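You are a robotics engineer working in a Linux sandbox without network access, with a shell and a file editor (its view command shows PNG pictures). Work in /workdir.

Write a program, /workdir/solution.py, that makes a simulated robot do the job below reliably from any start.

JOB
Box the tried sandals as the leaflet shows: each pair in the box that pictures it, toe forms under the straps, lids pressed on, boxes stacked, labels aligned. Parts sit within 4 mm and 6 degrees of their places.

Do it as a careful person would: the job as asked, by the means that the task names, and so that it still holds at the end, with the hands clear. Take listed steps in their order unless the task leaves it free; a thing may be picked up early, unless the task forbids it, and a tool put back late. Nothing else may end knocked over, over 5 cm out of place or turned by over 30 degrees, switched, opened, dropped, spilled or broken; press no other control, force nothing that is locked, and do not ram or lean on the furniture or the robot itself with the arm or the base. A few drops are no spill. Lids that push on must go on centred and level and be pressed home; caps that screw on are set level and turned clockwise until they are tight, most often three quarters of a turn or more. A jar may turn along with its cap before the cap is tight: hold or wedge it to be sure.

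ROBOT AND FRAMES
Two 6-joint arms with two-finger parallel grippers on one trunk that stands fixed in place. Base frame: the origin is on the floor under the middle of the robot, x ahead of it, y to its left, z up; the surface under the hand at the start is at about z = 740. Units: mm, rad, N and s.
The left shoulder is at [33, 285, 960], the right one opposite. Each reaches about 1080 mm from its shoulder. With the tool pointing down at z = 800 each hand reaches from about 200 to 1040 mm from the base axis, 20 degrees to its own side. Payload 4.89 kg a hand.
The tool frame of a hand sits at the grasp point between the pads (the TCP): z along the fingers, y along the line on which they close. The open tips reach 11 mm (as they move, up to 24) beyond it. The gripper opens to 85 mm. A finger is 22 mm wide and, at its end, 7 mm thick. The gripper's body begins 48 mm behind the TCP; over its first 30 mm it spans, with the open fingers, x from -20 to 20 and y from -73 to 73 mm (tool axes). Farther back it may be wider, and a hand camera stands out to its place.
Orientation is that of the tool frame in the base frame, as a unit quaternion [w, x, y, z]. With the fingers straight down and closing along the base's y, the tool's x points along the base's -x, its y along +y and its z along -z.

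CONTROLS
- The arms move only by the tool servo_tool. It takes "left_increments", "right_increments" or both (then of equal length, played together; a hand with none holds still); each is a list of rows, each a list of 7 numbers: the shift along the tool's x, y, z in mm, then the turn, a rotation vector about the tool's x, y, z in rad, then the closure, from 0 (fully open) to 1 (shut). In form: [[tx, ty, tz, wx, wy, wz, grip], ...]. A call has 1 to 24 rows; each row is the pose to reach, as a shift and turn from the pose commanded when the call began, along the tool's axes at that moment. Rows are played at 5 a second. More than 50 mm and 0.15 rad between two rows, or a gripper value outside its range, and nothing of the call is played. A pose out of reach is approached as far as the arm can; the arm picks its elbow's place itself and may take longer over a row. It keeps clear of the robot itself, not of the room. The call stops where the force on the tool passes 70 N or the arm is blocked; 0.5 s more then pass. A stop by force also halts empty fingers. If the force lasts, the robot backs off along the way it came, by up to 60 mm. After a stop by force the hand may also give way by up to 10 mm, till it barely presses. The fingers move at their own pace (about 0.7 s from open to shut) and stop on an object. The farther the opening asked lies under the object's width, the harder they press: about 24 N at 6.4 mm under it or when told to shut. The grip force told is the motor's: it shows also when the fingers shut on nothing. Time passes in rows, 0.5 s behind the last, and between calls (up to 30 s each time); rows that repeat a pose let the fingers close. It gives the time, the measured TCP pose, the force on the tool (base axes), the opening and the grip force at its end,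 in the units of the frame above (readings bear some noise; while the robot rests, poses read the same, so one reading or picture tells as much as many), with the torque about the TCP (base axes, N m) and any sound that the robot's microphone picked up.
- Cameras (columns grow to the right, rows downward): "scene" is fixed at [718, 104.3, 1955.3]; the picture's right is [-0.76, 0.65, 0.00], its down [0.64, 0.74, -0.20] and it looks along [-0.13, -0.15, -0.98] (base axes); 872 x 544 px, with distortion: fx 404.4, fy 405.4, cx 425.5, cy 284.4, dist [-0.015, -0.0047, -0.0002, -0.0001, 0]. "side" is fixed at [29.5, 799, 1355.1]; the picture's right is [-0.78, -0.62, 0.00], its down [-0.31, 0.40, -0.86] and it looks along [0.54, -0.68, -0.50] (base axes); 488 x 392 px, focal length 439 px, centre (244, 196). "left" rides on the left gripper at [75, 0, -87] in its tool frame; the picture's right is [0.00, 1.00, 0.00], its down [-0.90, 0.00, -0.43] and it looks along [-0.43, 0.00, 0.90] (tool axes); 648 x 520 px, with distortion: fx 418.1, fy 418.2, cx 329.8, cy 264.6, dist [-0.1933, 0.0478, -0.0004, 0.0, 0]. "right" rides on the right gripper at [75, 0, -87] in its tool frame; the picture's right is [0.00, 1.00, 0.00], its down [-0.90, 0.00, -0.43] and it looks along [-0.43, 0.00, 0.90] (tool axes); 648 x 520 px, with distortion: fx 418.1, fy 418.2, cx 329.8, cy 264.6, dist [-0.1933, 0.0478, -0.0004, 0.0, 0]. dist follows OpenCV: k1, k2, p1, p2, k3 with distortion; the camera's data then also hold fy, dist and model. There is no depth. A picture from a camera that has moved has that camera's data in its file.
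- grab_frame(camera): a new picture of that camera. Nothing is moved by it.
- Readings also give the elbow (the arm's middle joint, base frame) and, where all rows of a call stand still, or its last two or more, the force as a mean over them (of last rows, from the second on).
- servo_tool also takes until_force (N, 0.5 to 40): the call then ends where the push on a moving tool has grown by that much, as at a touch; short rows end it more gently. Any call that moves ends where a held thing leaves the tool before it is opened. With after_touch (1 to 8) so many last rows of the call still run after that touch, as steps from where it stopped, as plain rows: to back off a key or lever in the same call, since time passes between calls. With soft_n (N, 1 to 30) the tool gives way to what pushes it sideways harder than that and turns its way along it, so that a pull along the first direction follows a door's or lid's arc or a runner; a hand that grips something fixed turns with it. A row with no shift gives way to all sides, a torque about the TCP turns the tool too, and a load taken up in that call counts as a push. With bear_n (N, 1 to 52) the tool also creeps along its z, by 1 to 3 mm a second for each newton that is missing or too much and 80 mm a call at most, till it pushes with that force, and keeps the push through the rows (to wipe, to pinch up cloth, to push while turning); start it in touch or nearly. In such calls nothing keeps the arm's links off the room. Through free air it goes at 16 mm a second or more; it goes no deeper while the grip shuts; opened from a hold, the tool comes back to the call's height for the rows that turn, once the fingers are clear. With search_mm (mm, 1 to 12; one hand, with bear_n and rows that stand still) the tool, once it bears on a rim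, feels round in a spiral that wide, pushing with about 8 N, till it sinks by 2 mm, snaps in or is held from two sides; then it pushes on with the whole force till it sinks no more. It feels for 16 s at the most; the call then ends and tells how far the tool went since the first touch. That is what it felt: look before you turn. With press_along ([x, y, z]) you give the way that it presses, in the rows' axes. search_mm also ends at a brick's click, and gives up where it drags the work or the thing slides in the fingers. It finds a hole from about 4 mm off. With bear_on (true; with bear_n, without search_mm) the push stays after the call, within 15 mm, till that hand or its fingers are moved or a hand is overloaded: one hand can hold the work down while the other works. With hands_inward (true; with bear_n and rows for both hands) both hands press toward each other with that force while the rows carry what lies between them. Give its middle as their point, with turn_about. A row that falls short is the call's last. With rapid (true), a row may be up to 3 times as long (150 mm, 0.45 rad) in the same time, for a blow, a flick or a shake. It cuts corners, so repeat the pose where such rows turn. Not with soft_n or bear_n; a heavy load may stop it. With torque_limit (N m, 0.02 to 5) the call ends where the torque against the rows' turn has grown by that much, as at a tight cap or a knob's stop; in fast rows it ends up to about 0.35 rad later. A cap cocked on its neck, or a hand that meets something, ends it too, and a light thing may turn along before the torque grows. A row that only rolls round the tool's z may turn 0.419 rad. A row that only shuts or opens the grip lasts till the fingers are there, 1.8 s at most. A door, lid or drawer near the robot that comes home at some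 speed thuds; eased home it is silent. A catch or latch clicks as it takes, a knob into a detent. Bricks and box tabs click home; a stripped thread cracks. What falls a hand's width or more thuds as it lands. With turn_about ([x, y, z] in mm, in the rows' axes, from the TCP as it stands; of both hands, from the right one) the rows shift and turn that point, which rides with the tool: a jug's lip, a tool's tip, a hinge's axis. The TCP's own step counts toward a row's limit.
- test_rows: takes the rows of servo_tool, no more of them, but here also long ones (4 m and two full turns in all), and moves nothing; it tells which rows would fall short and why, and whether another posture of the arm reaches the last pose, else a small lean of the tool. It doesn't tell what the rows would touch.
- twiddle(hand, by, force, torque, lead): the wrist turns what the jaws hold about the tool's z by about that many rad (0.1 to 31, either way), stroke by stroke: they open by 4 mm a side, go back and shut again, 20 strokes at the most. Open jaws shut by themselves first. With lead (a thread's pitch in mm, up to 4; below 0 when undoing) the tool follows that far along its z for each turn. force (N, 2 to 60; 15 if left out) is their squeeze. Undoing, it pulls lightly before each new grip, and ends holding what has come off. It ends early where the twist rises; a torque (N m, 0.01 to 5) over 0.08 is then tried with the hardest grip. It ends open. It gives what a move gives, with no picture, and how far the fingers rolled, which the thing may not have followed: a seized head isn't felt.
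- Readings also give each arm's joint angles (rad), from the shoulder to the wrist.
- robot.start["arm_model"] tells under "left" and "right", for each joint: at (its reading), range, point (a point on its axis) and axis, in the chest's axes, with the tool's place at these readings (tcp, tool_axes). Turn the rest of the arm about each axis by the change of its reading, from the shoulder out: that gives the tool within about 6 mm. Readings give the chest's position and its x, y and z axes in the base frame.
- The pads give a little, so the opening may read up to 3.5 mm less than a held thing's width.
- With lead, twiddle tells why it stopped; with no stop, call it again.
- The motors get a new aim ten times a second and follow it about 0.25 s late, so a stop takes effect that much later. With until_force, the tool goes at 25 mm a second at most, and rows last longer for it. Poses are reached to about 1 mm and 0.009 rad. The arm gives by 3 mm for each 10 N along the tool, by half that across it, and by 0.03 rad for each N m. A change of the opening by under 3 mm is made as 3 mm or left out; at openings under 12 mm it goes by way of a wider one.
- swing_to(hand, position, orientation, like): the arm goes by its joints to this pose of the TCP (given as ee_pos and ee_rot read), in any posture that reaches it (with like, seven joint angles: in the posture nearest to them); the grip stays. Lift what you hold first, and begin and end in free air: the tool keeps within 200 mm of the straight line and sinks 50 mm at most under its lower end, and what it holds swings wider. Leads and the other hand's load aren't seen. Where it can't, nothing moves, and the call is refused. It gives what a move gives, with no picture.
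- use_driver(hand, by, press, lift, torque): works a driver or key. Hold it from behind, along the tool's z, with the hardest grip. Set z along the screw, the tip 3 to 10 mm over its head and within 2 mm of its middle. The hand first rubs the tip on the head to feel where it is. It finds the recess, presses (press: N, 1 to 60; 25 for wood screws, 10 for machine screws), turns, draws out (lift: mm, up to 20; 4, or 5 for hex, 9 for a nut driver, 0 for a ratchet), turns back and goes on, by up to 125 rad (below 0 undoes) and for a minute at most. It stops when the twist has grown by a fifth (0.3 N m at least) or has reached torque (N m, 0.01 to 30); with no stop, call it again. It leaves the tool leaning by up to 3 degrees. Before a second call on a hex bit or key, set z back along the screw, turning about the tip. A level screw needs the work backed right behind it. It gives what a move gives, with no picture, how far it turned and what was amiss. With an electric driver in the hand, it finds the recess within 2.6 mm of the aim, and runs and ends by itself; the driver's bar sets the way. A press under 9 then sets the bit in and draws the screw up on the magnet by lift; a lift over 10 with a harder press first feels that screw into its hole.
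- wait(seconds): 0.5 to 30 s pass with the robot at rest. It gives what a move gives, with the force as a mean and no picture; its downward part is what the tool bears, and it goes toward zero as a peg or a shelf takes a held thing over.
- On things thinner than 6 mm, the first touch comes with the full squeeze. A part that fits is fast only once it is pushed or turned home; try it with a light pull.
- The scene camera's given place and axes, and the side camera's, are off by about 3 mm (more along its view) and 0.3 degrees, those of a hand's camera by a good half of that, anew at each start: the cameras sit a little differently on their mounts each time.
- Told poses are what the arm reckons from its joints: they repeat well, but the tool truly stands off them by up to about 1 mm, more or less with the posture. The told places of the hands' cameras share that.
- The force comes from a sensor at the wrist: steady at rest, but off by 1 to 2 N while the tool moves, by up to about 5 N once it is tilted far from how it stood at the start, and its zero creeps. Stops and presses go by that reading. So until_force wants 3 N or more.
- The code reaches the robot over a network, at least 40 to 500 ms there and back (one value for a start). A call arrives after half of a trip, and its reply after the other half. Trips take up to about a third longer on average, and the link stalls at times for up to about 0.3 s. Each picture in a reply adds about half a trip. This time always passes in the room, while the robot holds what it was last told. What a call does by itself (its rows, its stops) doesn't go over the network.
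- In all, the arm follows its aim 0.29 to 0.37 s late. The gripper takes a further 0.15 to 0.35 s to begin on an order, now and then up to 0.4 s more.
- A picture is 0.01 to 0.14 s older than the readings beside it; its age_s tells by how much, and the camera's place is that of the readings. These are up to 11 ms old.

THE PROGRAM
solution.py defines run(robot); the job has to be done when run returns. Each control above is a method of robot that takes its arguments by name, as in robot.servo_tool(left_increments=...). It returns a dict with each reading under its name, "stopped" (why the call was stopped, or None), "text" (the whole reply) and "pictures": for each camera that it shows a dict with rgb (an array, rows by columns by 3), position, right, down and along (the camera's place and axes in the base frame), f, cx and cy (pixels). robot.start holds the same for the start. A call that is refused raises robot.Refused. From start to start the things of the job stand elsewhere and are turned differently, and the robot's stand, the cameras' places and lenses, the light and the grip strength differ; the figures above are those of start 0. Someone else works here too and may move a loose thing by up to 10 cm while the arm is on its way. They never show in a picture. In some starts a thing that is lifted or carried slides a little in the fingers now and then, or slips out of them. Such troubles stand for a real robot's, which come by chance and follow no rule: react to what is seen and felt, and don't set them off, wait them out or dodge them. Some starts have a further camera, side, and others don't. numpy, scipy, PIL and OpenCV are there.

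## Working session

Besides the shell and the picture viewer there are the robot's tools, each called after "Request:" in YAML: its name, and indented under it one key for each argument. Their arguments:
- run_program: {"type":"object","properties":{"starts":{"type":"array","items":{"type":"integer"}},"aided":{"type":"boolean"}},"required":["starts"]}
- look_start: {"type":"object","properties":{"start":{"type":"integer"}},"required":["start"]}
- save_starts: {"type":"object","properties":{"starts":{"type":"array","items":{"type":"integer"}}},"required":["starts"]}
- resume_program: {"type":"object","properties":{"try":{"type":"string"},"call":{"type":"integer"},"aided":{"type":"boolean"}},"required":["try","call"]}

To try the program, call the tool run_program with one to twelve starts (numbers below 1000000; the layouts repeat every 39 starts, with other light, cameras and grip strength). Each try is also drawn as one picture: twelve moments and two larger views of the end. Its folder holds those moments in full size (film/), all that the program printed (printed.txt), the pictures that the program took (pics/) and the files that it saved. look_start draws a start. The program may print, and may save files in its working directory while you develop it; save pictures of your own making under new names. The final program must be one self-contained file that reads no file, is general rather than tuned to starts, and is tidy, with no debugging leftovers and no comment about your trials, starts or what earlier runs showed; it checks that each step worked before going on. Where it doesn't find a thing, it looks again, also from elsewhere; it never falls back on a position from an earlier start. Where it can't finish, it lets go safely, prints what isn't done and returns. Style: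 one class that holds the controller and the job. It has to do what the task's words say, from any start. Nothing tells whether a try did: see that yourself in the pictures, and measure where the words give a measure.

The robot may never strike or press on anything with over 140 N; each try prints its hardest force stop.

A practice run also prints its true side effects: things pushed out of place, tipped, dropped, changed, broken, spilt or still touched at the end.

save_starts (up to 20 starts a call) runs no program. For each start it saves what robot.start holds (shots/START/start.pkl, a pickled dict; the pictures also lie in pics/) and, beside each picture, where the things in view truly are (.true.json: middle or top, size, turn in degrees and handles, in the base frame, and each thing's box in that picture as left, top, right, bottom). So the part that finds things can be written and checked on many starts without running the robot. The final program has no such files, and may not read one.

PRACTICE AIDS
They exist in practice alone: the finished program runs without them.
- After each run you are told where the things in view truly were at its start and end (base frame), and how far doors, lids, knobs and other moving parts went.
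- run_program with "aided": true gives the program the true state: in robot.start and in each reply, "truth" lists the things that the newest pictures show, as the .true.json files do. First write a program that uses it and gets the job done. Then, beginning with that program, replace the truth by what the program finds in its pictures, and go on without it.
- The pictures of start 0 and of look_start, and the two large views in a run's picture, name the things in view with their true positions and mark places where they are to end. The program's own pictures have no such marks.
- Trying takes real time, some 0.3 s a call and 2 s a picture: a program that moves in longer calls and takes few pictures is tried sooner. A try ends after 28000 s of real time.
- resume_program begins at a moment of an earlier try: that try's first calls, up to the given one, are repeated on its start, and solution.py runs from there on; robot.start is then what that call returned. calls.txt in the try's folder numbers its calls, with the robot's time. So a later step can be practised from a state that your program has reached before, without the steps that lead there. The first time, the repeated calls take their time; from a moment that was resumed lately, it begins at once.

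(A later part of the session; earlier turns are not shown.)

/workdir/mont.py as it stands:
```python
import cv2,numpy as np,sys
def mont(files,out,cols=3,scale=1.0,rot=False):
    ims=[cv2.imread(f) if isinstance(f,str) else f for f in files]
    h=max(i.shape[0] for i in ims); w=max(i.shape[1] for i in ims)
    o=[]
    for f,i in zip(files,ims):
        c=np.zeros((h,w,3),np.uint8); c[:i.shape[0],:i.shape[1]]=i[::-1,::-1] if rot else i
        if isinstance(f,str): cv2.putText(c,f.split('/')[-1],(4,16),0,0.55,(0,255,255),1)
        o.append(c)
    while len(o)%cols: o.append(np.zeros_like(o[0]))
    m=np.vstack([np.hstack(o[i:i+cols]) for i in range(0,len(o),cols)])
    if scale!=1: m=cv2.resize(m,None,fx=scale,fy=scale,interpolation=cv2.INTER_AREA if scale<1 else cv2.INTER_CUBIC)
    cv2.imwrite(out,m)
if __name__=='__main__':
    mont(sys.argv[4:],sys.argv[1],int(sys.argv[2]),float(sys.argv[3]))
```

```bash
cd /workdir && sed -n 820,1190p sol.py
```

```text
                else:
                    self.set_down(compose(goal, allowance))
                    guess = goal
            except RuntimeError:
                lost = self.recover()
                if lost is not None:
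                    guess = level(lost, near[2] if apart(lost, near) < 90 else BOARD)
        raise RuntimeError(f'the {shape.name} could not be put in its place')

    # Toe forms

    def form_in_sandal(self, hand, sandal):
        """Looks under the straps from the heel; gives the form's pose in the sandal's frame, or None."""
        self.opening[hand] = WIDE_OPEN
        for camera in ((-115, 0, 200), (-95, 0, 215)):
            view = self.look_from(hand, world(sandal.pose, camera), sandal.pose[3])
            pose, proof = self.fit(sandal.shape, sandal.pose, [view], LEVEL)
            sandal.pose = pose if proof > 0.25 else self.refresh(hand, sandal)
            guesses = (on_footbed(x, sandal.form_place[1], 0) for x in np.arange(FORM_HOME, -70, -13.5))
            slack = (6, 2.5, 0.05, 2.5, 0.1, 0.1)
            form, proof = best_of(self.fit(TUCKED_FORM, compose(sandal.pose, at), [view], slack) for at in guesses)
            if proof > 0.15:
                return relative(sandal.pose, form)
        return None

    def beside_wall(self, hand, sandal, form, tips, opening):
        """The tool's pose with its tips at a point of a form's frame, closing across it and leaning off the wall."""
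        pose = compose(compose(sandal.pose, form), vec(*tips, 0, 0, WALL_LEAN))
        flip = abs(wrap(pose[3] - self.heading(hand, pose))) > 90
        return self.tool_at(compose(pose, vec(0, 0, tip_length(opening), 180 * flip, 0, 0)))

    def descend(self, hand, point, axes):
        """Comes to a pose along the tool's own axis; tells whether it got there."""
        self.travel({hand: (point - 40 * axes[:, 2], axes)})
        self.move({hand: (point, axes)}, step=5, until_force=5)
        return np.linalg.norm(self.tool(hand)[0] - point) < 3

    def lead_form(self, hand, sandal, form):
        """Squares a form by its flanks, takes it farther back and leads it in until the fingers near the straps."""
        def tool(x, y, yaw, height, along=-29):
            return self.beside_wall(hand, sandal, on_footbed(x, y, yaw), (along, 0, height), 36)

        # The lower finger gets a deep hold only where the form overhangs the heel.
        deep, clear = np.interp(form[1], (-7, -4), (3.8, 6.2)) if form[0] < -45 else 6.2, 7.9
        lying, entered = form[[0, 1, 3]], vec(FORM_ENTERED, sandal.form_place[1] - 0.4, 0)
        self.opening[hand] = 47
        with suppress(RuntimeError):
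            if self.descend(hand, *tool(*lying, deep, min(-8, -17 - form[0]))):
                self.set_opening(hand, 37)
                self.set_opening(hand, 44)
                self.move({hand: tool(*lying, deep)}, step=5)
                self.set_opening(hand, 34)
            if self.width(hand) > 35.5 > self.opening[hand]:
                centred = np.linspace(lying, (lying[0], *entered[1:]), 4)
                way = lying, *centred, *np.linspace(centred[-1], entered, 14), entered
                self.play({hand: [tool(*step, clear) for step in way]})
        self.let_go(hand, 43)

    def push_form(self, hand, sandal, form, home):
        """Pushes a form the rest of its way with the side of the shut fingers."""
        def tool(x):
            place = vec(x, sandal.form_place[1], footbed(x - 50), 0, 0, 0)
            return self.beside_wall(hand, sandal, place, (-45.7, 0, 3.3), 0)

        self.opening[hand] = 0
        with suppress(RuntimeError):
            if self.descend(hand, *tool(form[0] - 7)):
                way = *np.arange(home, form[0] - 7, -2.5)[::-1], home, home, home - 3, home - 6
                self.play({hand: [tool(x) for x in way]})
        self.let_go(hand, 0)

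    def insert_form(self, sandal):
        """Lays a toe form on a sandal's heel and works it under the straps; gives its pose in the sandal's frame."""
        start = on_footbed(FORM_START, FORM_OVERHANGING[sandal.shape.foot], 0) * (1, 1, 1, 1, 0, 1)
        hand, form, place, leads, pushes = None, None, sandal.form_place, 0, 0
        for _ in range(10):
            if form is None:
                hand, pose = self.install(FORM, lambda hand: compose(self.refresh(hand, sandal), start),
                                          compose(sandal.pose, start), (7, 2.5, 5))
                form, leads, pushes = facing(FORM, relative(sandal.pose, pose), 0), 0, 0
            astray = abs(form[1] - place[1]) > 3 or form[0] < FORM_ENTERED - 15
            if astray and leads < 3 and form[0] < FORM_ENTERED + 4.5:
                self.lead_form(hand, sandal, form)
                leads += 1
            else:
                self.push_form(hand, sandal, form, place[0] + pushes)
                pushes += 1
            form = self.form_in_sandal(hand, sandal)
            if form is not None and form[0] > place[0] - 3.5:
                self.settled.append((FORM, compose(sandal.pose, form)))
                return form
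        raise RuntimeError('a toe form does not go under the straps')

    # Lids

    @staticmethod
    def lid_ends(lid, half, rise=0.0):
        """Tool poses at the ends of a lid whose x points to the left hand, cameras outward, leaning for reach."""
        return {hand: (world(lid, (SIDE[hand] * half, 0, 27)) + (0, 0, rise),
                       turn(*lid[3:]) @ turn(0, 0, -LID_LEAN) @ turn(90 + 90 * SIDE[hand]) @ DOWN) for hand in HANDS}

    def between_hands(self):
        """The pose of a lid held between the hands."""
        (left, left_axes), (right, right_axes) = (self.tool(hand) for hand in HANDS)
        along = unit(left - right)
        across = unit(np.cross(along, left_axes[:, 2] + right_axes[:, 2]))
        axes = np.column_stack([along, across, np.cross(along, across)]) @ turn(0, 0, LID_LEAN)
        return frame((left + right) / 2 - 27 * axes[:, 2], axes)

    def holding_lid(self):
        return 322 < np.linalg.norm(self.tool('left')[0] - self.tool('right')[0]) < 334

    def carry(self, shift=(0, 0, 0), rotation=(0, 0, 0), count=22):
        """Moves the lid that both hands press between them; easing in and out keeps the pressure steady."""
        middle = self.aim['right'][1].T @ (self.tool('left')[0] - self.tool('right')[0]) / 2
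        shares = [*(1 - np.cos(np.linspace(0, np.pi, count + 1)[1:])) / 2, 1, 1]
        rows = {hand: [self.row(hand, vec(*shift) * share, vec(*rotation) * share) for share in shares]
                for hand in HANDS}
        self.servo(rows, hands_inward=True, bear_n=18, turn_about=middle.tolist())
        if not self.holding_lid():
            raise RuntimeError('the lid is not between the hands')

    def carry_to(self, goal):
        start = self.between_hands()
        stages = max(np.linalg.norm(goal[:3] - start[:3]) / 130, abs(wrap(goal[3] - start[3])) / 15.5, 1)
        for left in range(int(np.ceil(stages)), 0, -1):
            now = self.between_hands()
            self.carry((goal[:3] - now[:3]) / left, rotation_between(turn(*now[3:]), turn(*goal[3:])) / left)

    def take_lid(self, lid):
        for hand in HANDS:
            self.opening[hand] = 68.0
        self.travel(self.lid_ends(lid, 173, 60))
        for hand in HANDS:
            seen, proof = self.fit(LID, lid, [self.picture(hand)], LEVEL)
            if lid[2] < BOARD + 10 and (proof < 0.3 or apart(seen, lid) > 6):
                raise RuntimeError('the lid has moved')
        if self.move(self.lid_ends(lid, 173), step=5, until_force=6):
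            raise RuntimeError('something is in the way to the lid')
        self.carry(count=8)

    def drop_lid(self):
        self.lid_route, lid = [], self.between_hands()
        with suppress(RuntimeError):
            self.move(self.lid_ends(lid, 172), step=3)
        self.move(self.lid_ends(lid, 175), step=4)
        self.move(self.lid_ends(lid, 175, 45))
        return lid

    def return_lid(self):
        """Carries the lid back along its route, if the hands still have it, and lets go; tells where that was."""
        with suppress(RuntimeError):
            while self.lid_route and self.holding_lid():
                self.carry_to(self.lid_route.pop())
        return self.drop_lid()

    @staticmethod
    def route(lid, box):
        """Poses of a lid from where it lies to above a box; it is turned where both arms reach."""
        hover = box[2] + BOX_HEIGHT + 20
        yaw = lid[3] + wrap(box[3] - lid[3] - 45, 180) + 45
        places = [(*lid[:2], lid[2] + 1, lid[3]), (*lid[:2], lid[2] + 45, lid[3]), (lid[0], lid[1] / 2, hover, lid[3]),
                  (box[0] - 30, box[1], hover, lid[3]), (box[0] - 30, box[1], hover, yaw), (*box[:2], hover - 8, yaw)]
        return [vec(*place, 0, 0) for place in places]

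    def lid_miss(self, box):
        """The shift and yaw that bring the held lid onto a box's rim; each camera compares the two at its own end."""
        held, misses = self.between_hands(), []
        for hand in HANDS:
            view, end = self.picture(hand), vec(150 * SIDE[hand], 0, 0)
            lid, lid_proof = self.fit(LID, held, [view], (0.5, 5, 2, 0.3, 0.3, 1.5))
            walls, walls_proof = self.fit(WALLS, facing(WALLS, box.pose, held[3]), [view], (3, 3, 0.5, 0.3, 0.1, 0.1))
            if min(lid_proof, walls_proof) < 0.12:
                raise RuntimeError('the lid and the box are not seen where they should be')
            misses.append(world(walls, end + (0, 0, BOX_HEIGHT)) - world(lid, end))
        left, right = misses
        return vec(*(left + right) / 2, np.degrees((left - right) @ turn(held[3])[:, 1] / 300))

    def lower_lid(self, box):
        """Lines the held lid up with a box and lowers it; if it catches on the rim, it is tried a little aside."""
        aside = np.zeros(2)
        for twist in (0, 0, 0.35, -0.35, 0, 0.6, -0.6, 0):
            for corrections_left in range(5, -1, -1):
                x, y, z, yaw = self.lid_miss(box) + (*aside, 0, twist)
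                if np.hypot(x, y) + 2.6 * abs(yaw) < 0.9 or not corrections_left:
                    break
                self.carry((x, y, z + 10), (0, 0, np.radians(yaw)), 4)
            above, borne = self.between_hands(), sum(map(self.force, HANDS))
            self.carry((0, 0, z - 7), count=10)
            if (sum(map(self.force, HANDS)) - borne)[2] < 4.5:
                self.carry((0, 0, LID_SEAT - BOX_HEIGHT + 5), count=12)
                return
            lean = (turn(*self.between_hands()[3:]) - turn(*above[3:]))[:2, 2]
            aside -= 0.8 * lean / max(np.linalg.norm(lean), 0.012)
            self.carry((0, 0, 7 - z), count=10)
        raise RuntimeError('the lid does not go over the rim')

    def fit_lid(self, box, route):
        self.lid_route = route[:1]
        self.take_lid(route[0] - (0, 0, 1, 0, 0, 0))
        for pose in route[1:]:
            self.carry_to(pose)
            self.lid_route.append(pose)
        self.lower_lid(box)
        self.drop_lid()

    def take_off(self, lid, route):
        """Returns a lid that lies askew on a box to the start of its route."""
        lid = facing(LID, lid, 135)
        self.take_lid(lid)
        self.lid_route = [*route[:-1], level(lid, max(lid[2] + 15, route[-2][2]))]
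        self.return_lid()

    def lid_on(self, hand, box):
        """The pose of the lid that was set on a box, be it seated or caught on the rim; None if there is none."""
        seat = facing(LID, box.pose + (0, 0, LID_SEAT, 0, 0, 0), 180)
        view = self.look_at(hand, world(seat, (0, 0, LID_HEIGHT)), 275, box.pose[3] - 90 * SIDE[hand])
        if not np.nanmean(colour('navy', self.patch(view, seat, 130, 70, LID_HEIGHT))) > 0.92:
            return None
        seated, seated_proof = self.fit(LID, seat, [view], (4, 4, 1.5, 2, 0.3, 0.3))
        perches = (compose(seat, vec(0, 0, rise, 0, pitch, roll))
                   for rise, pitch, roll in ((26, 0, 0), (13, 5, 0), (13, -5, 0), (13, 0, 8), (13, 0, -8)))
        caught, caught_proof = best_of(self.fit(LID, perch, [view], (2, 2, 5, 2, 3, 3)) for perch in perches)
        lid = seated if seated_proof > 0.85 * caught_proof else caught
        return lid if lid[2] > seat[2] - 5 and caught_proof + seated_proof > 0.4 else None

    def press_lid(self, hand, lid, force):
        self.opening[hand] = 0
        top = world(lid, (0, 0, LID_HEIGHT + tip_length(0)))
        axes = turn(self.heading(hand, top)) @ DOWN
        self.travel({hand: (top + (0, 0, 12), axes)})
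        self.move({hand: (top - (0, 0, 4), axes)}, step=3, until_force=4)
        self.servo({hand: [self.row(hand, (0, 0, 0))] * 10}, bear_n=force)
        self.servo({hand: [self.row(hand, (0, 0, rise)) for rise in range(3, 40, 3)]})

    def close(self, box):
        """Sets a lid on a box and presses it until it is heard to snap and seen to sit."""
        hand, guess, route, presses = self.nearer_hand(box.pose), None, [], 0
        for _ in range(12):
            try:
                lid = self.lid_on(hand, box) if route else None
                if lid is None:
                    lid = self.find(LID, guess, box.pose)[1]
                    if not route or lid[2] < box.pose[2] + 50:
                        route = self.route(facing(LID, lid, 90), self.steady(hand, box))
                        guess, presses, self.lid_fast = None, 0, False
                        self.fit_lid(box, route)
                        continue
                if abs(lid[2] - box.pose[2] - LID_SEAT) > 3.5 or tilt(lid) > 1.5:
                    self.take_off(lid, route)
                    guess = route[0] - (0, 0, 1, 0, 0, 0)
                elif presses > 2 or presses and self.lid_fast:
                    self.settled.append((LID, lid))
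                    return
                else:
                    self.press_lid(hand, lid, 52 if presses else 20)
                    presses += 1
            except RuntimeError:
                last = self.recover()
                if last is not None:
                    guess = level(last, box.pose[2] + BOX_HEIGHT if apart(last, box.pose) < 100 else BOARD)
        raise RuntimeError('a lid could not be put on')

    # The stack

    def square_up(self, hand, box, place, tolerance):
        """Nudges the upper box, open or closed, with the side of the shut fingers until it stands over a place."""
        size = np.ptp(box.shape.fine[1], axis=0)
        stations = vec((0, 0, 0), (110, 0, 0), (-110, 0, 0))
        for _ in range(10):
            shifts = world(relative(box.pose, facing(BOX, place, box.pose[3])), stations) - stations
            errors = shifts[(0, 1, 2), (0, 1, 1)]
            worst = np.argmax(np.abs(errors))
            if abs(errors[worst]) < tolerance:
                return
            axis = min(worst, 1)
            way = np.sign(errors[worst]) * turn(box.pose[3])[:, axis]
            touch = world(box.pose, stations[worst]) - way * (size[axis] / 2 + (13.3 if box.shape is BOX else 11))
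            touch[2] = self.ceiling - 14 + tip_length(0)
            axes = turn(wrap(box.pose[3] + 90 * axis, 180)) @ DOWN
            self.opening[hand] = 0
            self.travel({hand: (touch - 10 * way + (0, 0, 30), axes)})
            self.move({hand: (touch - 10 * way, axes)}, step=5, until_force=5)
            distance = min(abs(errors[worst]), 35)
            self.move({hand: (touch + (distance + 0.3) * way, axes)}, step=2)
            self.move({hand: (touch - 10 * way, axes)}, step=5)
            box.pose[:3] += way * distance * (0.5 if axis else 1)
            self.refresh(hand, box)
        raise RuntimeError('the boxes could not be squared up')

    def steady(self, hand, box):
        """Measures an open box anew, squares the upper one up if it has shifted, and gives the box's datum."""
        self.refresh(hand, box)
        if box is self.lagoon:
            self.square_up(hand, box, self.base[hand], 3.5)
        return self.datum(hand, box)

    def datum(self, hand, box):
        """The frame in which a box is packed; for the upper box it is midway between its own and the lower one's."""
        return compose(box.pose, relative(box.pose, self.base[hand]) / 2) if box is self.lagoon else box.pose

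    def stack(self):
        lid = SimpleNamespace(shape=CLOSED, pose=self.coral.pose + (0, 0, LID_SEAT, 0, 0, 0))
        for hand in HANDS:
            self.base[hand] = level(self.refresh(hand, lid), BOARD + LID_SEAT + LID_HEIGHT)
        self.ceiling += LID_SEAT + LID_HEIGHT
        _, self.lagoon.pose = self.install(BOX, self.base.get, self.base['left'], (1.4, 1.4, 0.8), self.lagoon.pose)

    def finish_stack(self):
        hand = self.nearer_hand(self.coral.pose)
        top = SimpleNamespace(shape=CLOSED, pose=self.lagoon.pose + (0, 0, LID_SEAT, 0, 0, 0))
        self.refresh(hand, top)
        self.square_up(hand, top, self.base[hand], 1.8)

    # The job

    def pack_sandal(self, box, shape):
        """Lays a sandal in its box; its form's place is midway between where the sandal and the box would have it."""
        place = vec(0.5 * shape.foot, 43 * shape.foot, BOX_FLOOR, 90 - 90 * shape.foot, 0, 0)
        hand, pose = self.install(shape, lambda hand: compose(self.steady(hand, box), place),
                                  compose(box.pose, place), (1.8, 1.8, 2.2))
        place = compose(self.datum(hand, box), place)
        by_sandal = vec(FORM_HOME, FORM_OUTWARD[shape.foot], 0, 0, 0, 0)
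        by_box = relative(pose, compose(place, by_sandal))
        return SimpleNamespace(shape=variant(shape, proof=0.3), pose=pose, place=place,
                               form_place=(by_sandal + by_box)[:2] / 2)

    def pack_pair(self, box, strap):
        box.sandals = [self.pack_sandal(box, sandal_shape(strap, foot)) for foot in (1, -1)]

    def insert_forms(self, box):
        for sandal in box.sandals:
            form = self.insert_form(sandal)
            if max(apart(form, sandal.form_place), apart(sandal.pose, sandal.place)) > 4:
                print(f'The {sandal.shape.name} or its toe form seems to be over 4 mm off its place.')

    def work(self):
        steps = {
            'finding the boxes': self.find_boxes,
            'boxing the coral pair': lambda: self.pack_pair(self.coral, 'coral'),
            "the coral pair's toe forms": lambda: self.insert_forms(self.coral),
            'the first lid': lambda: self.close(self.coral),
            'stacking the boxes': self.stack,
            'boxing the teal pair': lambda: self.pack_pair(self.lagoon, 'teal'),
            "the teal pair's toe forms": lambda: self.insert_forms(self.lagoon),
            'the second lid': lambda: self.close(self.lagoon),
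            'squaring up the stack': self.finish_stack,
        }
        try:
            for name, step in list(steps.items()):
                step()
                del steps[name]
        except (RuntimeError, LookupError) as problem:
            print(f"Stopped: {problem}. Not done: {', '.join(steps)}.")
        try:
            self.recover()
            self.park(*HANDS)
        except RuntimeError as problem:
            print(f'The hands may not be clear: {problem}.')


def run(robot):
    Packer(robot).work()
```

```bash
cd /workdir && cat wrap.py && cat mk.py && cat rp.py && ls runs/073_start78 && wc -l runs/073_start78/calls.txt && cat runs/073_start78/printed.txt && sed -n 1,80p runs/073_start78/calls.txt | cut -c1-200
```

```text
# ---- development wrapper ----
import re, pickle, time, traceback, functools
np.set_printoptions(precision=1, suppress=True, linewidth=220)
LOG = open('log.txt', 'w')
def log(*a, out=False):
    s = ' '.join(str(x) for x in a); LOG.write(s + '\n'); LOG.flush()
    if out: print(s)
HEIGHT = {'closed': 14, 'coral': 26, 'teal': 24.5, 'toe': 9, 'box': 48, 'lid': 14}
def versus(shape, pose, truth):
    key = shape.name.split()[0]
    want = {'closed': 'lid', 'coral': 'coral slide', 'teal': 'teal cross', 'toe': 'toe form', 'box': 'sandal box', 'lid': 'lid'}[key]
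    c = world(pose, (0, 0, HEIGHT[key])); L = [t for t in truth or [] if want in t['name']]
    if not L: return ''
    t = min(L, key=lambda t: np.linalg.norm(c - t['centre']))
    return f"ERR {c - t['centre']} {wrap(pose[3] - t['yaw'] - (90 if key in ('box', 'lid', 'closed') else 0), shape.period):.1f} ttilt {t['tilt']}"
class Dev(Packer):
    n = 0; calls = 0; depth = 0
    def __init__(s, robot):
        class R:
            start = robot.start; Refused = robot.Refused
            def __getattr__(_, k):
                def f(**kw):
                    r = getattr(robot, k)(**kw); s.calls += 1; s.reply = r
                    if k == 'servo_tool' and r['stopped']: log('   ' * s.depth, '!stop', s.calls, r['stopped'][:150], *[(h[0], r[h + '_ee_pos'], r[h + '_force'], r[h + '_width']) for h in HANDS if h + '_increments' in kw])
                    return r
                return f
        super().__init__(R())
    def picture(s, hand):
        v = super().picture(hand); s.n += 1; v.n = s.n; v.truth = s.reply.get('truth'); shot = s.reply['pictures'][hand]
        cv2.imwrite(f'v{s.n:03d}.png', shot['rgb'][:, :, ::-1])
        pickle.dump(dict(shot={k: x for k, x in shot.items() if k != 'rgb'}, hand=hand, truth=v.truth, mount=s.mount, white=s.white,
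                         state={k: x for k, x in s.state.items() if k.endswith(('pos', 'rot', 'width'))}), open(f'v{s.n:03d}.pkl', 'wb'))
        return v
    def fit(s, shape, guess, views, slack, *a, **k):
        p, q = super().fit(shape, guess, views, slack, *a, **k)
        log('   ' * s.depth, 'fit', shape.name, [v.n for v in views], 'g', guess, '->', p, f'q {q:.2f}', versus(shape, p, views[-1].truth))
        return p, q
    def servo(s, rows, **o):
        super().servo(rows, **o)
        if o.get('bear_n', 0) > 20 or re.search('click|thud|sound|heard', s.state['text']): log('TEXT', ' '.join(l for l in s.state['text'].splitlines() if not l.startswith(('left_', 'right_', 'chest'))))
        if o.get('bear_n'): log('   ' * s.depth, 'bear', s.between_hands() if len(rows) > 1 else '', *[(h[0], s.state[h + '_ee_pos'], s.state[h + '_force']) for h in rows])
    def play(s, paths, **o):
        r = super().play(paths, **o)
        for h, p in paths.items():
            if not r and np.linalg.norm(s.tool(h)[0] - p[-1][0]) > 2.5: log('   ' * s.depth, '!short', s.calls, h, p[-1][0], s.tool(h)[0], s.force(h))
        return r
def brief(x):
    return x.name if hasattr(x, 'name') else f'grip{x.pose[3]:.0f}' if hasattr(x, 'soft') else x.shape.name if hasattr(x, 'pose') else f'v{x.n}' if hasattr(x, 'tone') else '(' + ', '.join(map(brief, x)) + ')' if isinstance(x, tuple) else str(x)
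def traced(name):
    inner = getattr(Packer, name)
    def f(s, *a, **k):
        log('   ' * s.depth, f'> {name} c{s.calls} t{s.state["time"]:.0f}', brief(tuple(x for x in a if not callable(x))), *([s.state[a[0] + '_width'], s.state[a[0] + '_gripper_force'], s.force(a[0])] if name == 'let_go' else [])); s.depth += 1
        try: r = inner(s, *a, **k)
        except Exception as e:
            if not getattr(e, 'told', 0): log(f'   EXC in {name} c{s.calls} v{s.n}:', str(e)[:110], out=True); e.told = 1
            raise
        finally: s.depth -= 1
        if r is not None: log('   ' * s.depth, f'< {name}', brief(r))
        if name == 'pick' and r: log('   ' * s.depth, '< pick w', s.state[a[0] + '_width'], s.force(a[0]), 'grasp', s.load.grasp)
        if name == 'calibrate': log('   ' * s.depth, '< mount', np.round(s.mount[a[0]], 2).tolist(), np.round(s.white[a[0]], 2).tolist())
        return r
    setattr(Dev, name, f)
for name in TRACED if 'TRACED' in globals() else 'survey read_label calibrate find install pick set_down load_offset recover form_in_sandal lead_form push_form let_go take_lid fit_lid lid_miss take_off drop_lid press_lid close lid_on return_lid square_up stack insert_form put_back'.split():
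    if hasattr(Packer, name): traced(name)
def run(robot):
    d = Dev(robot)
    try: d.work()
    except Exception: log(traceback.format_exc()); log(traceback.format_exc()[-90:], out=True)
    log(f'calls {d.calls} pictures {d.n} time {d.state["time"]:.0f} cpu {time.process_time():.0f}', out=True)
import pickle,sys
d=pickle.load(open(f'runs/{sys.argv[1]}/v{int(sys.argv[2]):03d}.pkl','rb'))
print('MOUNT =', {h:d['mount'][h].round(3).tolist() for h in d['mount']}); print('WHITE =', {h:d['white'][h].round(3).tolist() for h in d['mount']})
print('''def dev(robot):
    d = Dev(robot); d.mount = {h: vec(*MOUNT[h]) for h in HANDS}; d.white = {h: vec(*WHITE[h]) for h in HANDS}
    return d''')
import pickle,cv2,numpy as np,importlib,sys
from sol import *
from mont import mont
np.set_printoptions(precision=1,suppress=True,linewidth=200)
src=open('wrap.py').read(); exec(src[src.index('HEIGHT = '):src.index('class Dev')])
class Off(Packer):
    def __init__(s,run): s.run=run if run.startswith('runs') else 'runs/'+run; s.robot=s; s.settled=[]
    def view(s,n):
        d=pickle.load(open(f'{s.run}/v{n:03d}.pkl','rb')); s.state=d['state']; s.mount=d['mount']; s.white=d['white']
        s.shot=dict(d['shot'],rgb=cv2.imread(f'{s.run}/v{n:03d}.png')[:,:,::-1].copy()); v=s.picture(d['hand']); v.rgb=s.shot['rgb']; v.truth=d['truth']; v.n=n; return v
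    def grab_frame(s,camera): return {'pictures':{camera:s.shot}}
    def draw(s,v,shape=None,pose=None,im=None,which='fine',reach=3,gain=1):
        if im is None:
            im=np.clip(v.rgb[:,:,::-1]*float(gain),0,255).astype(np.uint8); m=np.isnan(v.tone[...,0]); im[m]=im[m]//2+np.uint8([0,40,0])
            cv2.putText(im,str(v.n),(4,16),0,.6,(0,255,255),1)
        if shape is not None:
            cue,c=getattr(shape,which); px=s.project(v,world(pose,c)); 
            if cue in('outside','form','shaded'):
                o=cv2.convexHull(s.rays(v,world(pose,c)).astype(np.float32),returnPoints=False)[:,0]; c=c[o]
            c=np.vstack([np.linspace(a,b,30 if len(c)<12 else 2) for a,b in zip(c,np.roll(c,-1,0))]); px=s.project(v,world(pose,c))
            cv2.polylines(im,[np.clip(px*16,-1e5,1e5).astype(np.int32)],True,(255,255,0),1,cv2.LINE_AA,4)
            p,n,seen,_=s.trace(v,*getattr(shape,which),pose,reach); e=((s.project(v,world(pose,p))-seen)*n).sum(1)
            for q,x in zip(seen,e): cv2.circle(im,(int(q[0]*16),int(q[1]*16)),20,(0,255,0) if abs(x)<1.2 else (0,0,255),-1,cv2.LINE_AA,4)
        return im
calls.txt
film
film.png
pics
printed.txt
solution.py
546 runs/073_start78/calls.txt
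Stopped: a lid could not be put on. Not done: the first lid, stacking the boxes, boxing the teal pair, the teal pair's toe forms, the second lid, squaring up the stack.
1 3.6 s servo_tool
2 3.9 s grab_frame
3 4.3 s grab_frame
4 7.5 s servo_tool
5 7.8 s grab_frame
6 8.2 s grab_frame
7 11.2 s servo_tool
8 11.5 s grab_frame
9 11.9 s grab_frame
10 19.1 s servo_tool
11 23.5 s servo_tool
12 23.8 s grab_frame
13 31.2 s servo_tool
14 35.5 s servo_tool
15 35.8 s grab_frame
16 40.3 s servo_tool
17 44.3 s servo_tool
18 44.5 s grab_frame
19 48.5 s servo_tool
20 52.4 s servo_tool
21 52.6 s grab_frame
22 56.6 s servo_tool
23 61.1 s servo_tool
24 61.4 s grab_frame
25 66.1 s servo_tool
26 66.3 s grab_frame
27 70.7 s servo_tool
28 71.0 s grab_frame
29 73.7 s servo_tool
30 74.0 s grab_frame
31 78.7 s servo_tool
32 83.8 s servo_tool
33 84.0 s grab_frame
34 88.7 s servo_tool
35 88.9 s grab_frame
36 93.4 s servo_tool
37 93.7 s grab_frame
38 96.3 s servo_tool
39 96.6 s grab_frame
40 105.3 s servo_tool
41 109.6 s servo_tool
42 109.8 s grab_frame
43 114.9 s servo_tool
44 119.5 s servo_tool
45 119.8 s grab_frame
46 124.5 s servo_tool
47 124.8 s grab_frame
48 129.5 s servo_tool
49 129.7 s grab_frame
50 131.3 s servo_tool
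51 134.1 s servo_tool
52 136.6 s servo_tool
53 136.9 s grab_frame
54 141.3 s servo_tool
55 145.2 s servo_tool
56 145.5 s grab_frame
57 147.1 s servo_tool
58 152.7 s servo_tool
59 152.9 s grab_frame
60 155.0 s servo_tool
61 156.7 s servo_tool
62 158.8 s servo_tool
63 160.5 s servo_tool
64 163.1 s servo_tool
65 163.3 s grab_frame
66 166.0 s servo_tool
67 166.2 s grab_frame
68 175.0 s servo_tool
69 179.5 s servo_tool
70 179.8 s grab_frame
71 182.9 s servo_tool
72 183.1 s grab_frame
73 186.5 s servo_tool
74 186.8 s grab_frame
75 188.3 s servo_tool
76 191.4 s servo_tool
77 193.9 s servo_tool
78 194.1 s grab_frame
79 198.9 s servo_tool
80 199.2 s grab_frame
```

```bash
cd /workdir && ls runs/073_start78/pics | head -60 | tr '\n' ' '; echo; cat mont.py; P=runs/073_start78/pics; python mont.py tmp/m.png 4 0.6 $P/002_left.png $P/003_right.png $P/005_left.png $P/006_right.png $P/012_*.png $P/015_*.png $P/018_*.png $P/021_*.png $P/024_*.png $P/026_*.png $P/028_*.png $P/030_*.png $P/033_*.png $P/035_*.png $P/037_*.png $P/039_*.png
```

```text
000_left.json 000_left.png 000_right.json 000_right.png 000_scene.json 000_scene.png 000_side.json 000_side.png 002_left.json 002_left.png 003_right.json 003_right.png 006_left.json 006_left.png 007_right.json 007_right.png 009_left.json 009_left.png 010_right.json 010_right.png 014_left.json 014_left.png 018_right.json 018_right.png 022_left.json 022_left.png 026_right.json 026_right.png 030_left.json 030_left.png 033_left.json 033_left.png 035_left.json 035_left.png 038_left.json 038_left.png 042_right.json 042_right.png 044_right.json 044_right.png 047_right.json 047_right.png 050_right.json 050_right.png 054_left.json 054_left.png 058_right.json 058_right.png 061_right.json 061_right.png 063_right.json 063_right.png 068_right.json 068_right.png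 072_right.json 072_right.png 076_right.json 076_right.png 083_right.json 083_right.png 
import cv2,numpy as np,sys
def mont(files,out,cols=3,scale=1.0,rot=False):
    ims=[cv2.imread(f) if isinstance(f,str) else f for f in files]
    h=max(i.shape[0] for i in ims); w=max(i.shape[1] for i in ims)
    o=[]
    for f,i in zip(files,ims):
        c=np.zeros((h,w,3),np.uint8); c[:i.shape[0],:i.shape[1]]=i[::-1,::-1] if rot else i
        if isinstance(f,str): cv2.putText(c,f.split('/')[-1],(4,16),0,0.55,(0,255,255),1)
        o.append(c)
    while len(o)%cols: o.append(np.zeros_like(o[0]))
    m=np.vstack([np.hstack(o[i:i+cols]) for i in range(0,len(o),cols)])
    if scale!=1: m=cv2.resize(m,None,fx=scale,fy=scale,interpolation=cv2.INTER_AREA if scale<1 else cv2.INTER_CUBIC)
    cv2.imwrite(out,m)
if __name__=='__main__':
    mont(sys.argv[4:],sys.argv[1],int(sys.argv[2]),float(sys.argv[3]))[ WARN:0@0.025] global loadsave.cpp:275 findDecoder imread_('runs/073_start78/pics/005_left.png'): can't open/read file: check file path/integrity
[ WARN:0@0.025] global loadsave.cpp:275 findDecoder imread_('runs/073_start78/pics/006_right.png'): can't open/read file: check file path/integrity
[ WARN:0@0.025] global loadsave.cpp:275 findDecoder imread_('runs/073_start78/pics/012_*.png'): can't open/read file: check file path/integrity
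[ WARN:0@0.025] global loadsave.cpp:275 findDecoder imread_('runs/073_start78/pics/015_*.png'): can't open/read file: check file path/integrity
[ WARN:0@0.034] global loadsave.cpp:275 findDecoder imread_('runs/073_start78/pics/021_*.png'): can't open/read file: check file path/integrity
[ WARN:0@0.034] global loadsave.cpp:275 findDecoder imread_('runs/073_start78/pics/024_*.png'): can't open/read file: check file path/integrity
[ WARN:0@0.042] global loadsave.cpp:275 findDecoder imread_('runs/073_start78/pics/028_*.png'): can't open/read file: check file path/integrity
[ WARN:0@0.069] global loadsave.cpp:275 findDecoder imread_('runs/073_start78/pics/037_*.png'): can't open/read file: check file path/integrity
[ WARN:0@0.069] global loadsave.cpp:275 findDecoder imread_('runs/073_start78/pics/039_*.png'): can't open/read file: check file path/integrity
Traceback (most recent call last):
  File "/workdir/mont.py", line 15, in <module>
    mont(sys.argv[4:],sys.argv[1],int(sys.argv[2]),float(sys.argv[3]))
    ~~~~^^^^^^^^^^^^^^^^^^^^^^^^^^^^^^^^^^^^^^^^^^^^^^^^^^^^^^^^^^^^^^
  File "/workdir/mont.py", line 4, in mont
    h=max(i.shape[0] for i in ims); w=max(i.shape[1] for i in ims)
  File "/workdir/mont.py", line 4, in <genexpr>
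    h=max(i.shape[0] for i in ims); w=max(i.shape[1] for i in ims)
          ^^^^^^^
AttributeError: 'NoneType' object has no attribute 'shape'
```

View /workdir/tmp/m.png

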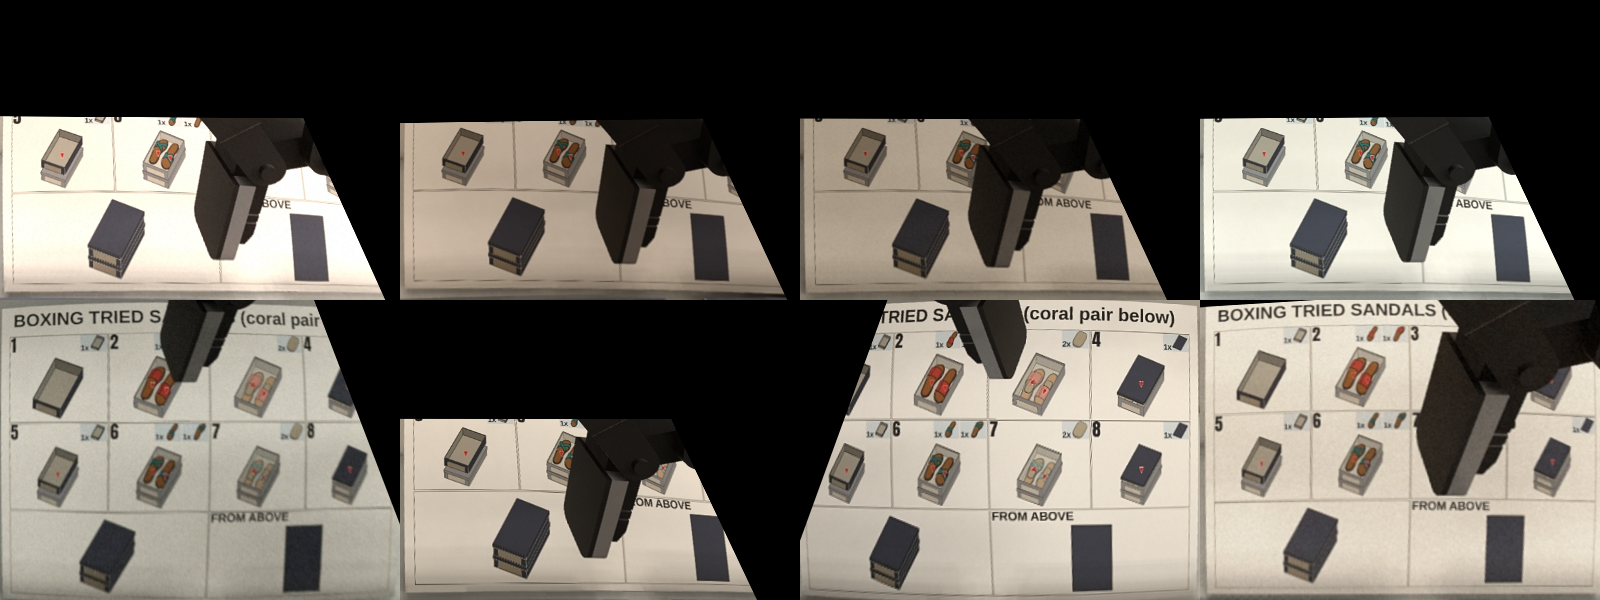

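```bash
cd /workdir && P=runs/073_start78/pics; ls $P/*.png | wc -l; ls $P/*.png | xargs -n1 basename | tr '\n' ' '; python mont.py tmp/m.png 4 0.62 $(ls $P/*.png | sed -n 5,20p)
```

```text
134
000_left.png 000_right.png 000_scene.png 000_side.png 002_left.png 003_right.png 006_left.png 007_right.png 009_left.png 010_right.png 014_left.png 018_right.png 022_left.png 026_right.png 030_left.png 033_left.png 035_left.png 038_left.png 042_right.png 044_right.png 047_right.png 050_right.png 054_left.png 058_right.png 061_right.png 063_right.png 068_right.png 072_right.png 076_right.png 083_right.png 085_right.png 089_left.png 091_left.png 094_left.png 098_left.png 101_left.png 104_left.png 111_left.png 113_left.png 117_left.png 119_left.png 121_left.png 126_left.png 128_left.png 132_left.png 140_left.png 143_left.png 156_left.png 163_left.png 165_left.png 168_left.png 172_left.png 176_left.png 179_left.png 183_left.png 189_left.png 191_left.png 205_left.png 214_left.png 217_left.png 219_left.png 222_left.png 223_right.png 240_left.png 241_right.png 251_left.png 255_left.png 256_right.png 279_left.png 282_left.png 284_left.png 286_left.png 287_right.png 304_left.png 305_right.png 307_left.png 308_right.png 310_left.png 311_right.png 321_left.png 324_left.png 325_right.png 348_left.png 350_left.png 352_left.png 354_left.png 355_right.png 372_left.png 373_right.png 375_left.png 376_right.png 385_left.png 388_left.png 389_right.png 412_left.png 414_left.png 416_left.png 418_left.png 419_right.png 435_left.png 436_right.png 438_left.png 439_right.png 449_left.png 452_left.png 453_right.png 475_left.png 477_left.png 480_left.png 482_left.png 483_right.png 499_left.png 500_right.png 502_left.png 503_right.png 505_left.png 506_right.png 508_left.png 509_right.png 518_left.png 521_left.png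 522_right.png 544_left.png 546_left.png 548_left.png 551_left.png 552_right.png 567_left.png 568_right.png 570_left.png 571_right.png 581_left.png 584_left.png 585_right.png 
```

View /workdir/tmp/m.png

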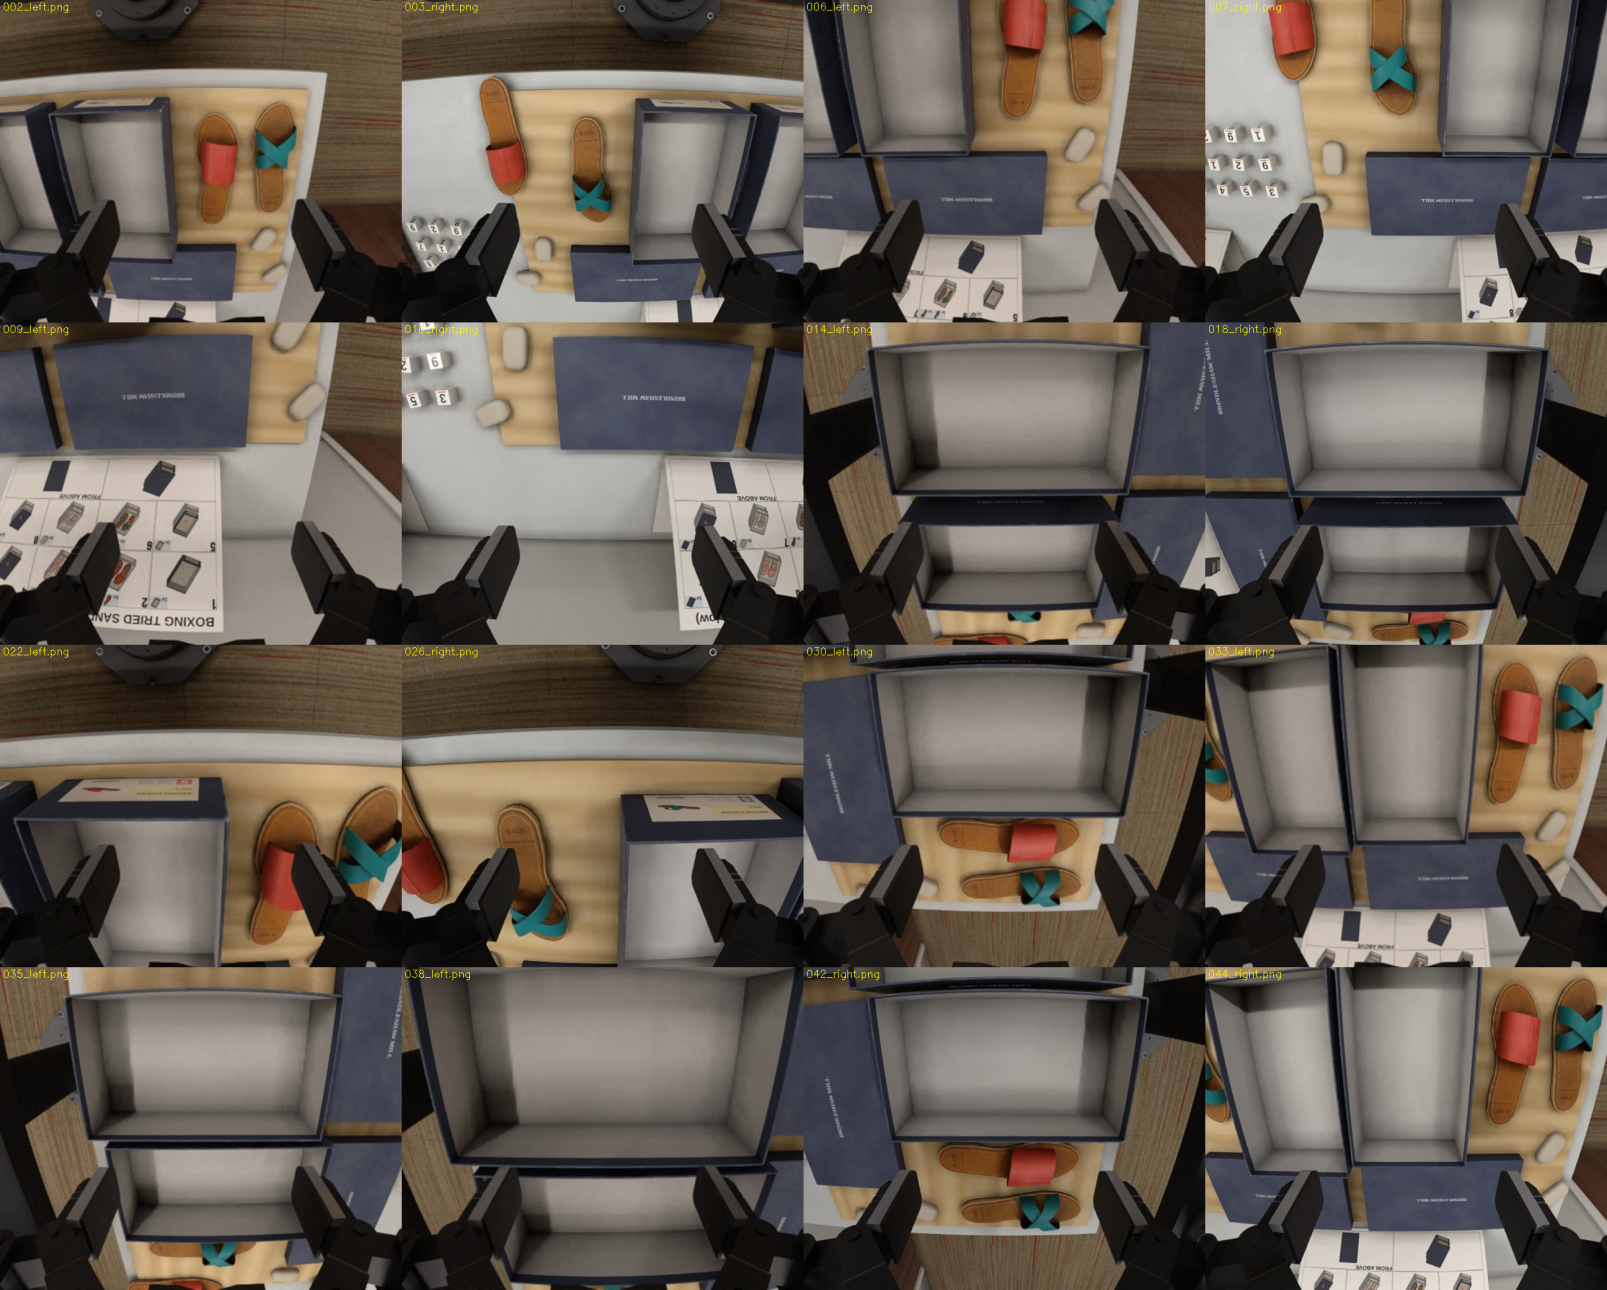

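```bash
cd /workdir && P=runs/073_start78/pics; python mont.py tmp/m.png 4 0.62 $P/{214_left,217_left,219_left,222_left,240_left,241_right,251_left,255_left,282_left,284_left,304_left,305_right,310_left,311_right,321_left,350_left}.png
```

```text
(no output)
```

View /workdir/tmp/m.png

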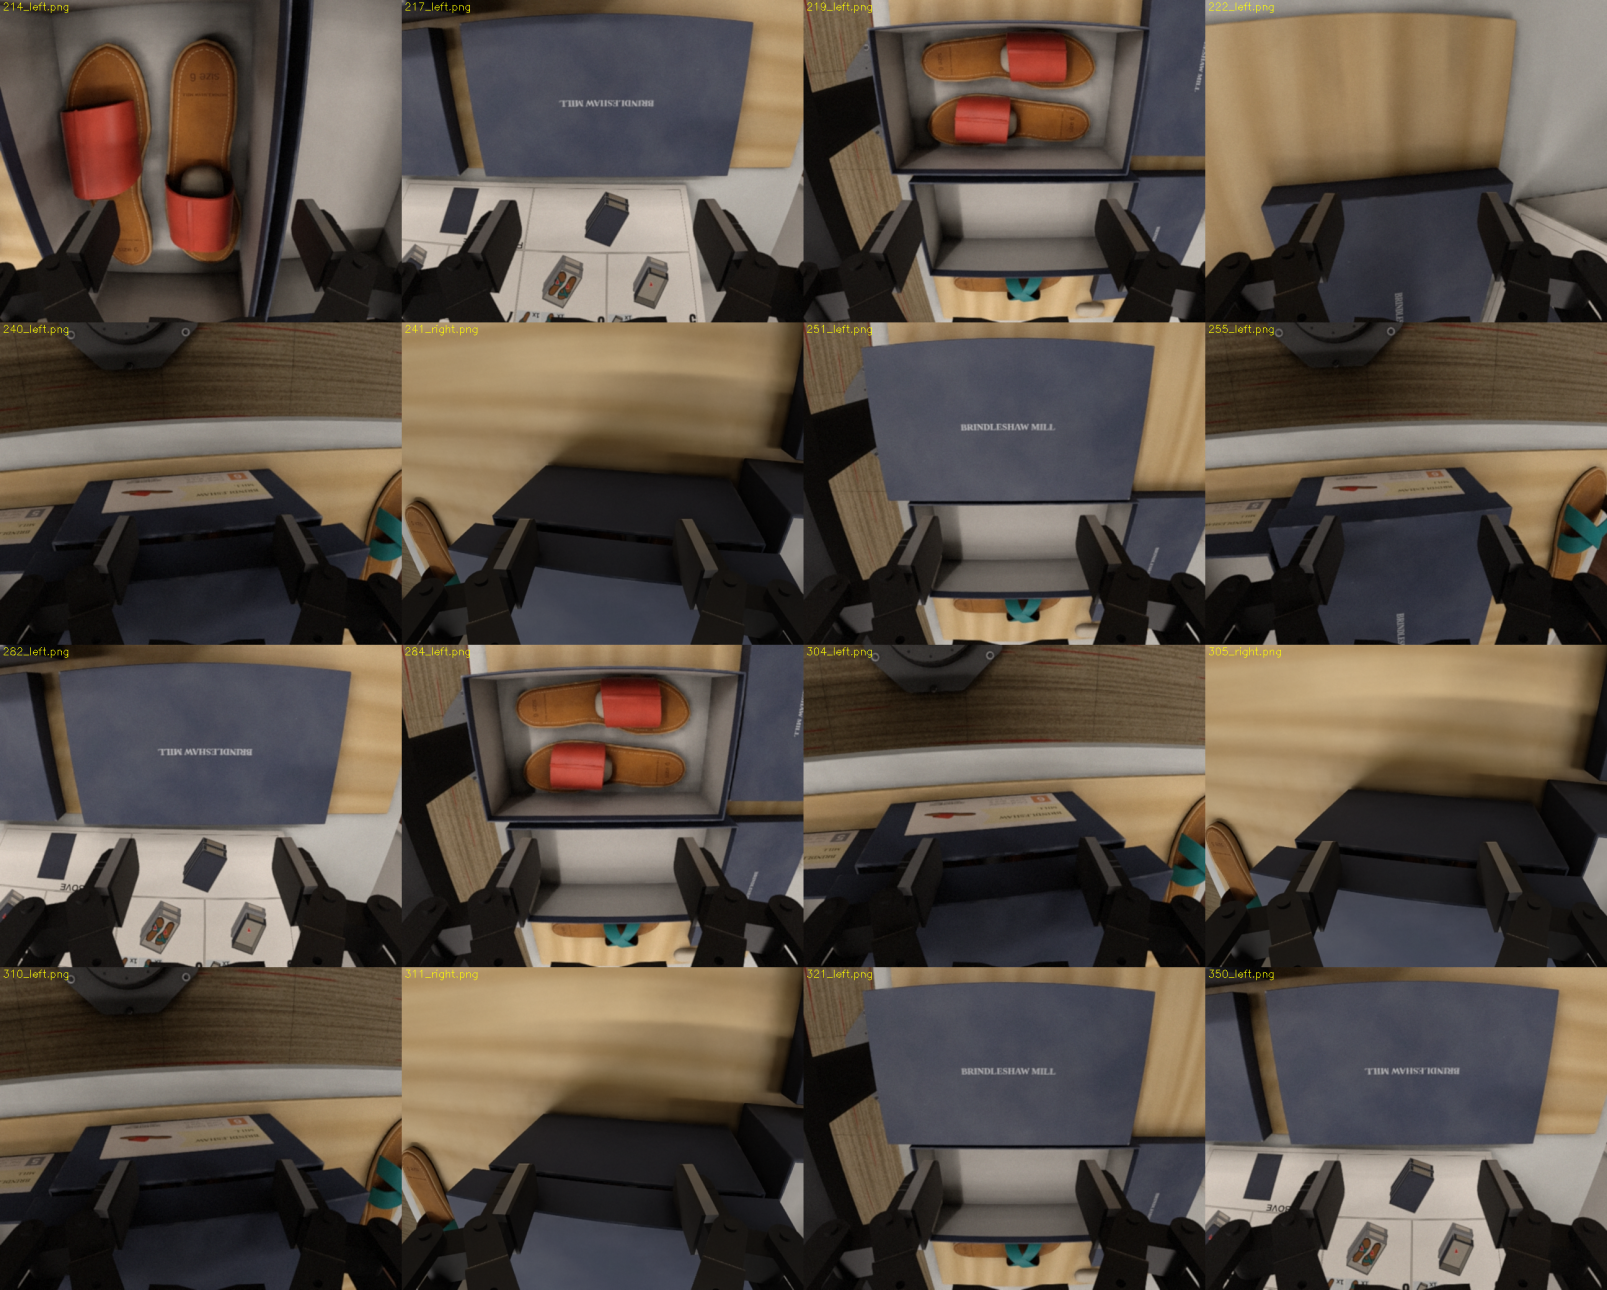

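```bash
cd /workdir && cat runs/073_start78/pics/251_left.json; echo; sed -n 200,250p runs/073_start78/calls.txt | tr '\n' ';'
```

```text
{"position": [490.1, 164.1, 1121.9], "right": [1.0, 0.0023, -0.0019], "down": [0.0029, -0.902, 0.4318], "along": [-0.0007, -0.4318, -0.902], "f": 418.1, "cx": 329.8, "cy": 264.6, "fy": 418.2, "dist": [-0.1933, 0.0478, -0.0004, 0.0, 0], "model": "radial", "age_s": 0.029}
200 518.9 s servo_tool;201 524.6 s servo_tool;202 530.2 s servo_tool;203 530.5 s grab_frame;204 531.0 s grab_frame;205 534.5 s servo_tool;206 538.2 s servo_tool;207 540.0 s servo_tool;208 541.5 s servo_tool;209 543.1 s servo_tool;210 547.0 s servo_tool;211 550.9 s servo_tool;212 555.4 s servo_tool;213 555.7 s grab_frame;214 559.9 s servo_tool;215 563.8 s servo_tool;216 564.1 s grab_frame;217 564.5 s grab_frame;218 568.4 s servo_tool;219 571.3 s servo_tool;220 577.0 s servo_tool;221 582.7 s servo_tool;222 588.4 s servo_tool;223 594.0 s servo_tool;224 599.8 s servo_tool;225 605.4 s servo_tool;226 611.1 s servo_tool;227 616.8 s servo_tool;228 622.5 s servo_tool;229 628.1 s servo_tool;230 633.8 s servo_tool;231 639.5 s servo_tool;232 646.3 s servo_tool;233 647.7 s servo_tool;234 649.4 s servo_tool;235 650.9 s servo_tool;236 656.4 s servo_tool;237 660.2 s servo_tool;238 660.5 s grab_frame;239 665.0 s servo_tool;240 665.3 s grab_frame;241 670.0 s servo_tool;242 670.3 s grab_frame;243 676.0 s servo_tool;244 676.4 s grab_frame;245 676.8 s grab_frame;246 680.6 s servo_tool;247 683.5 s servo_tool;248 689.1 s servo_tool;249 694.8 s servo_tool;250 700.5 s servo_tool;
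```

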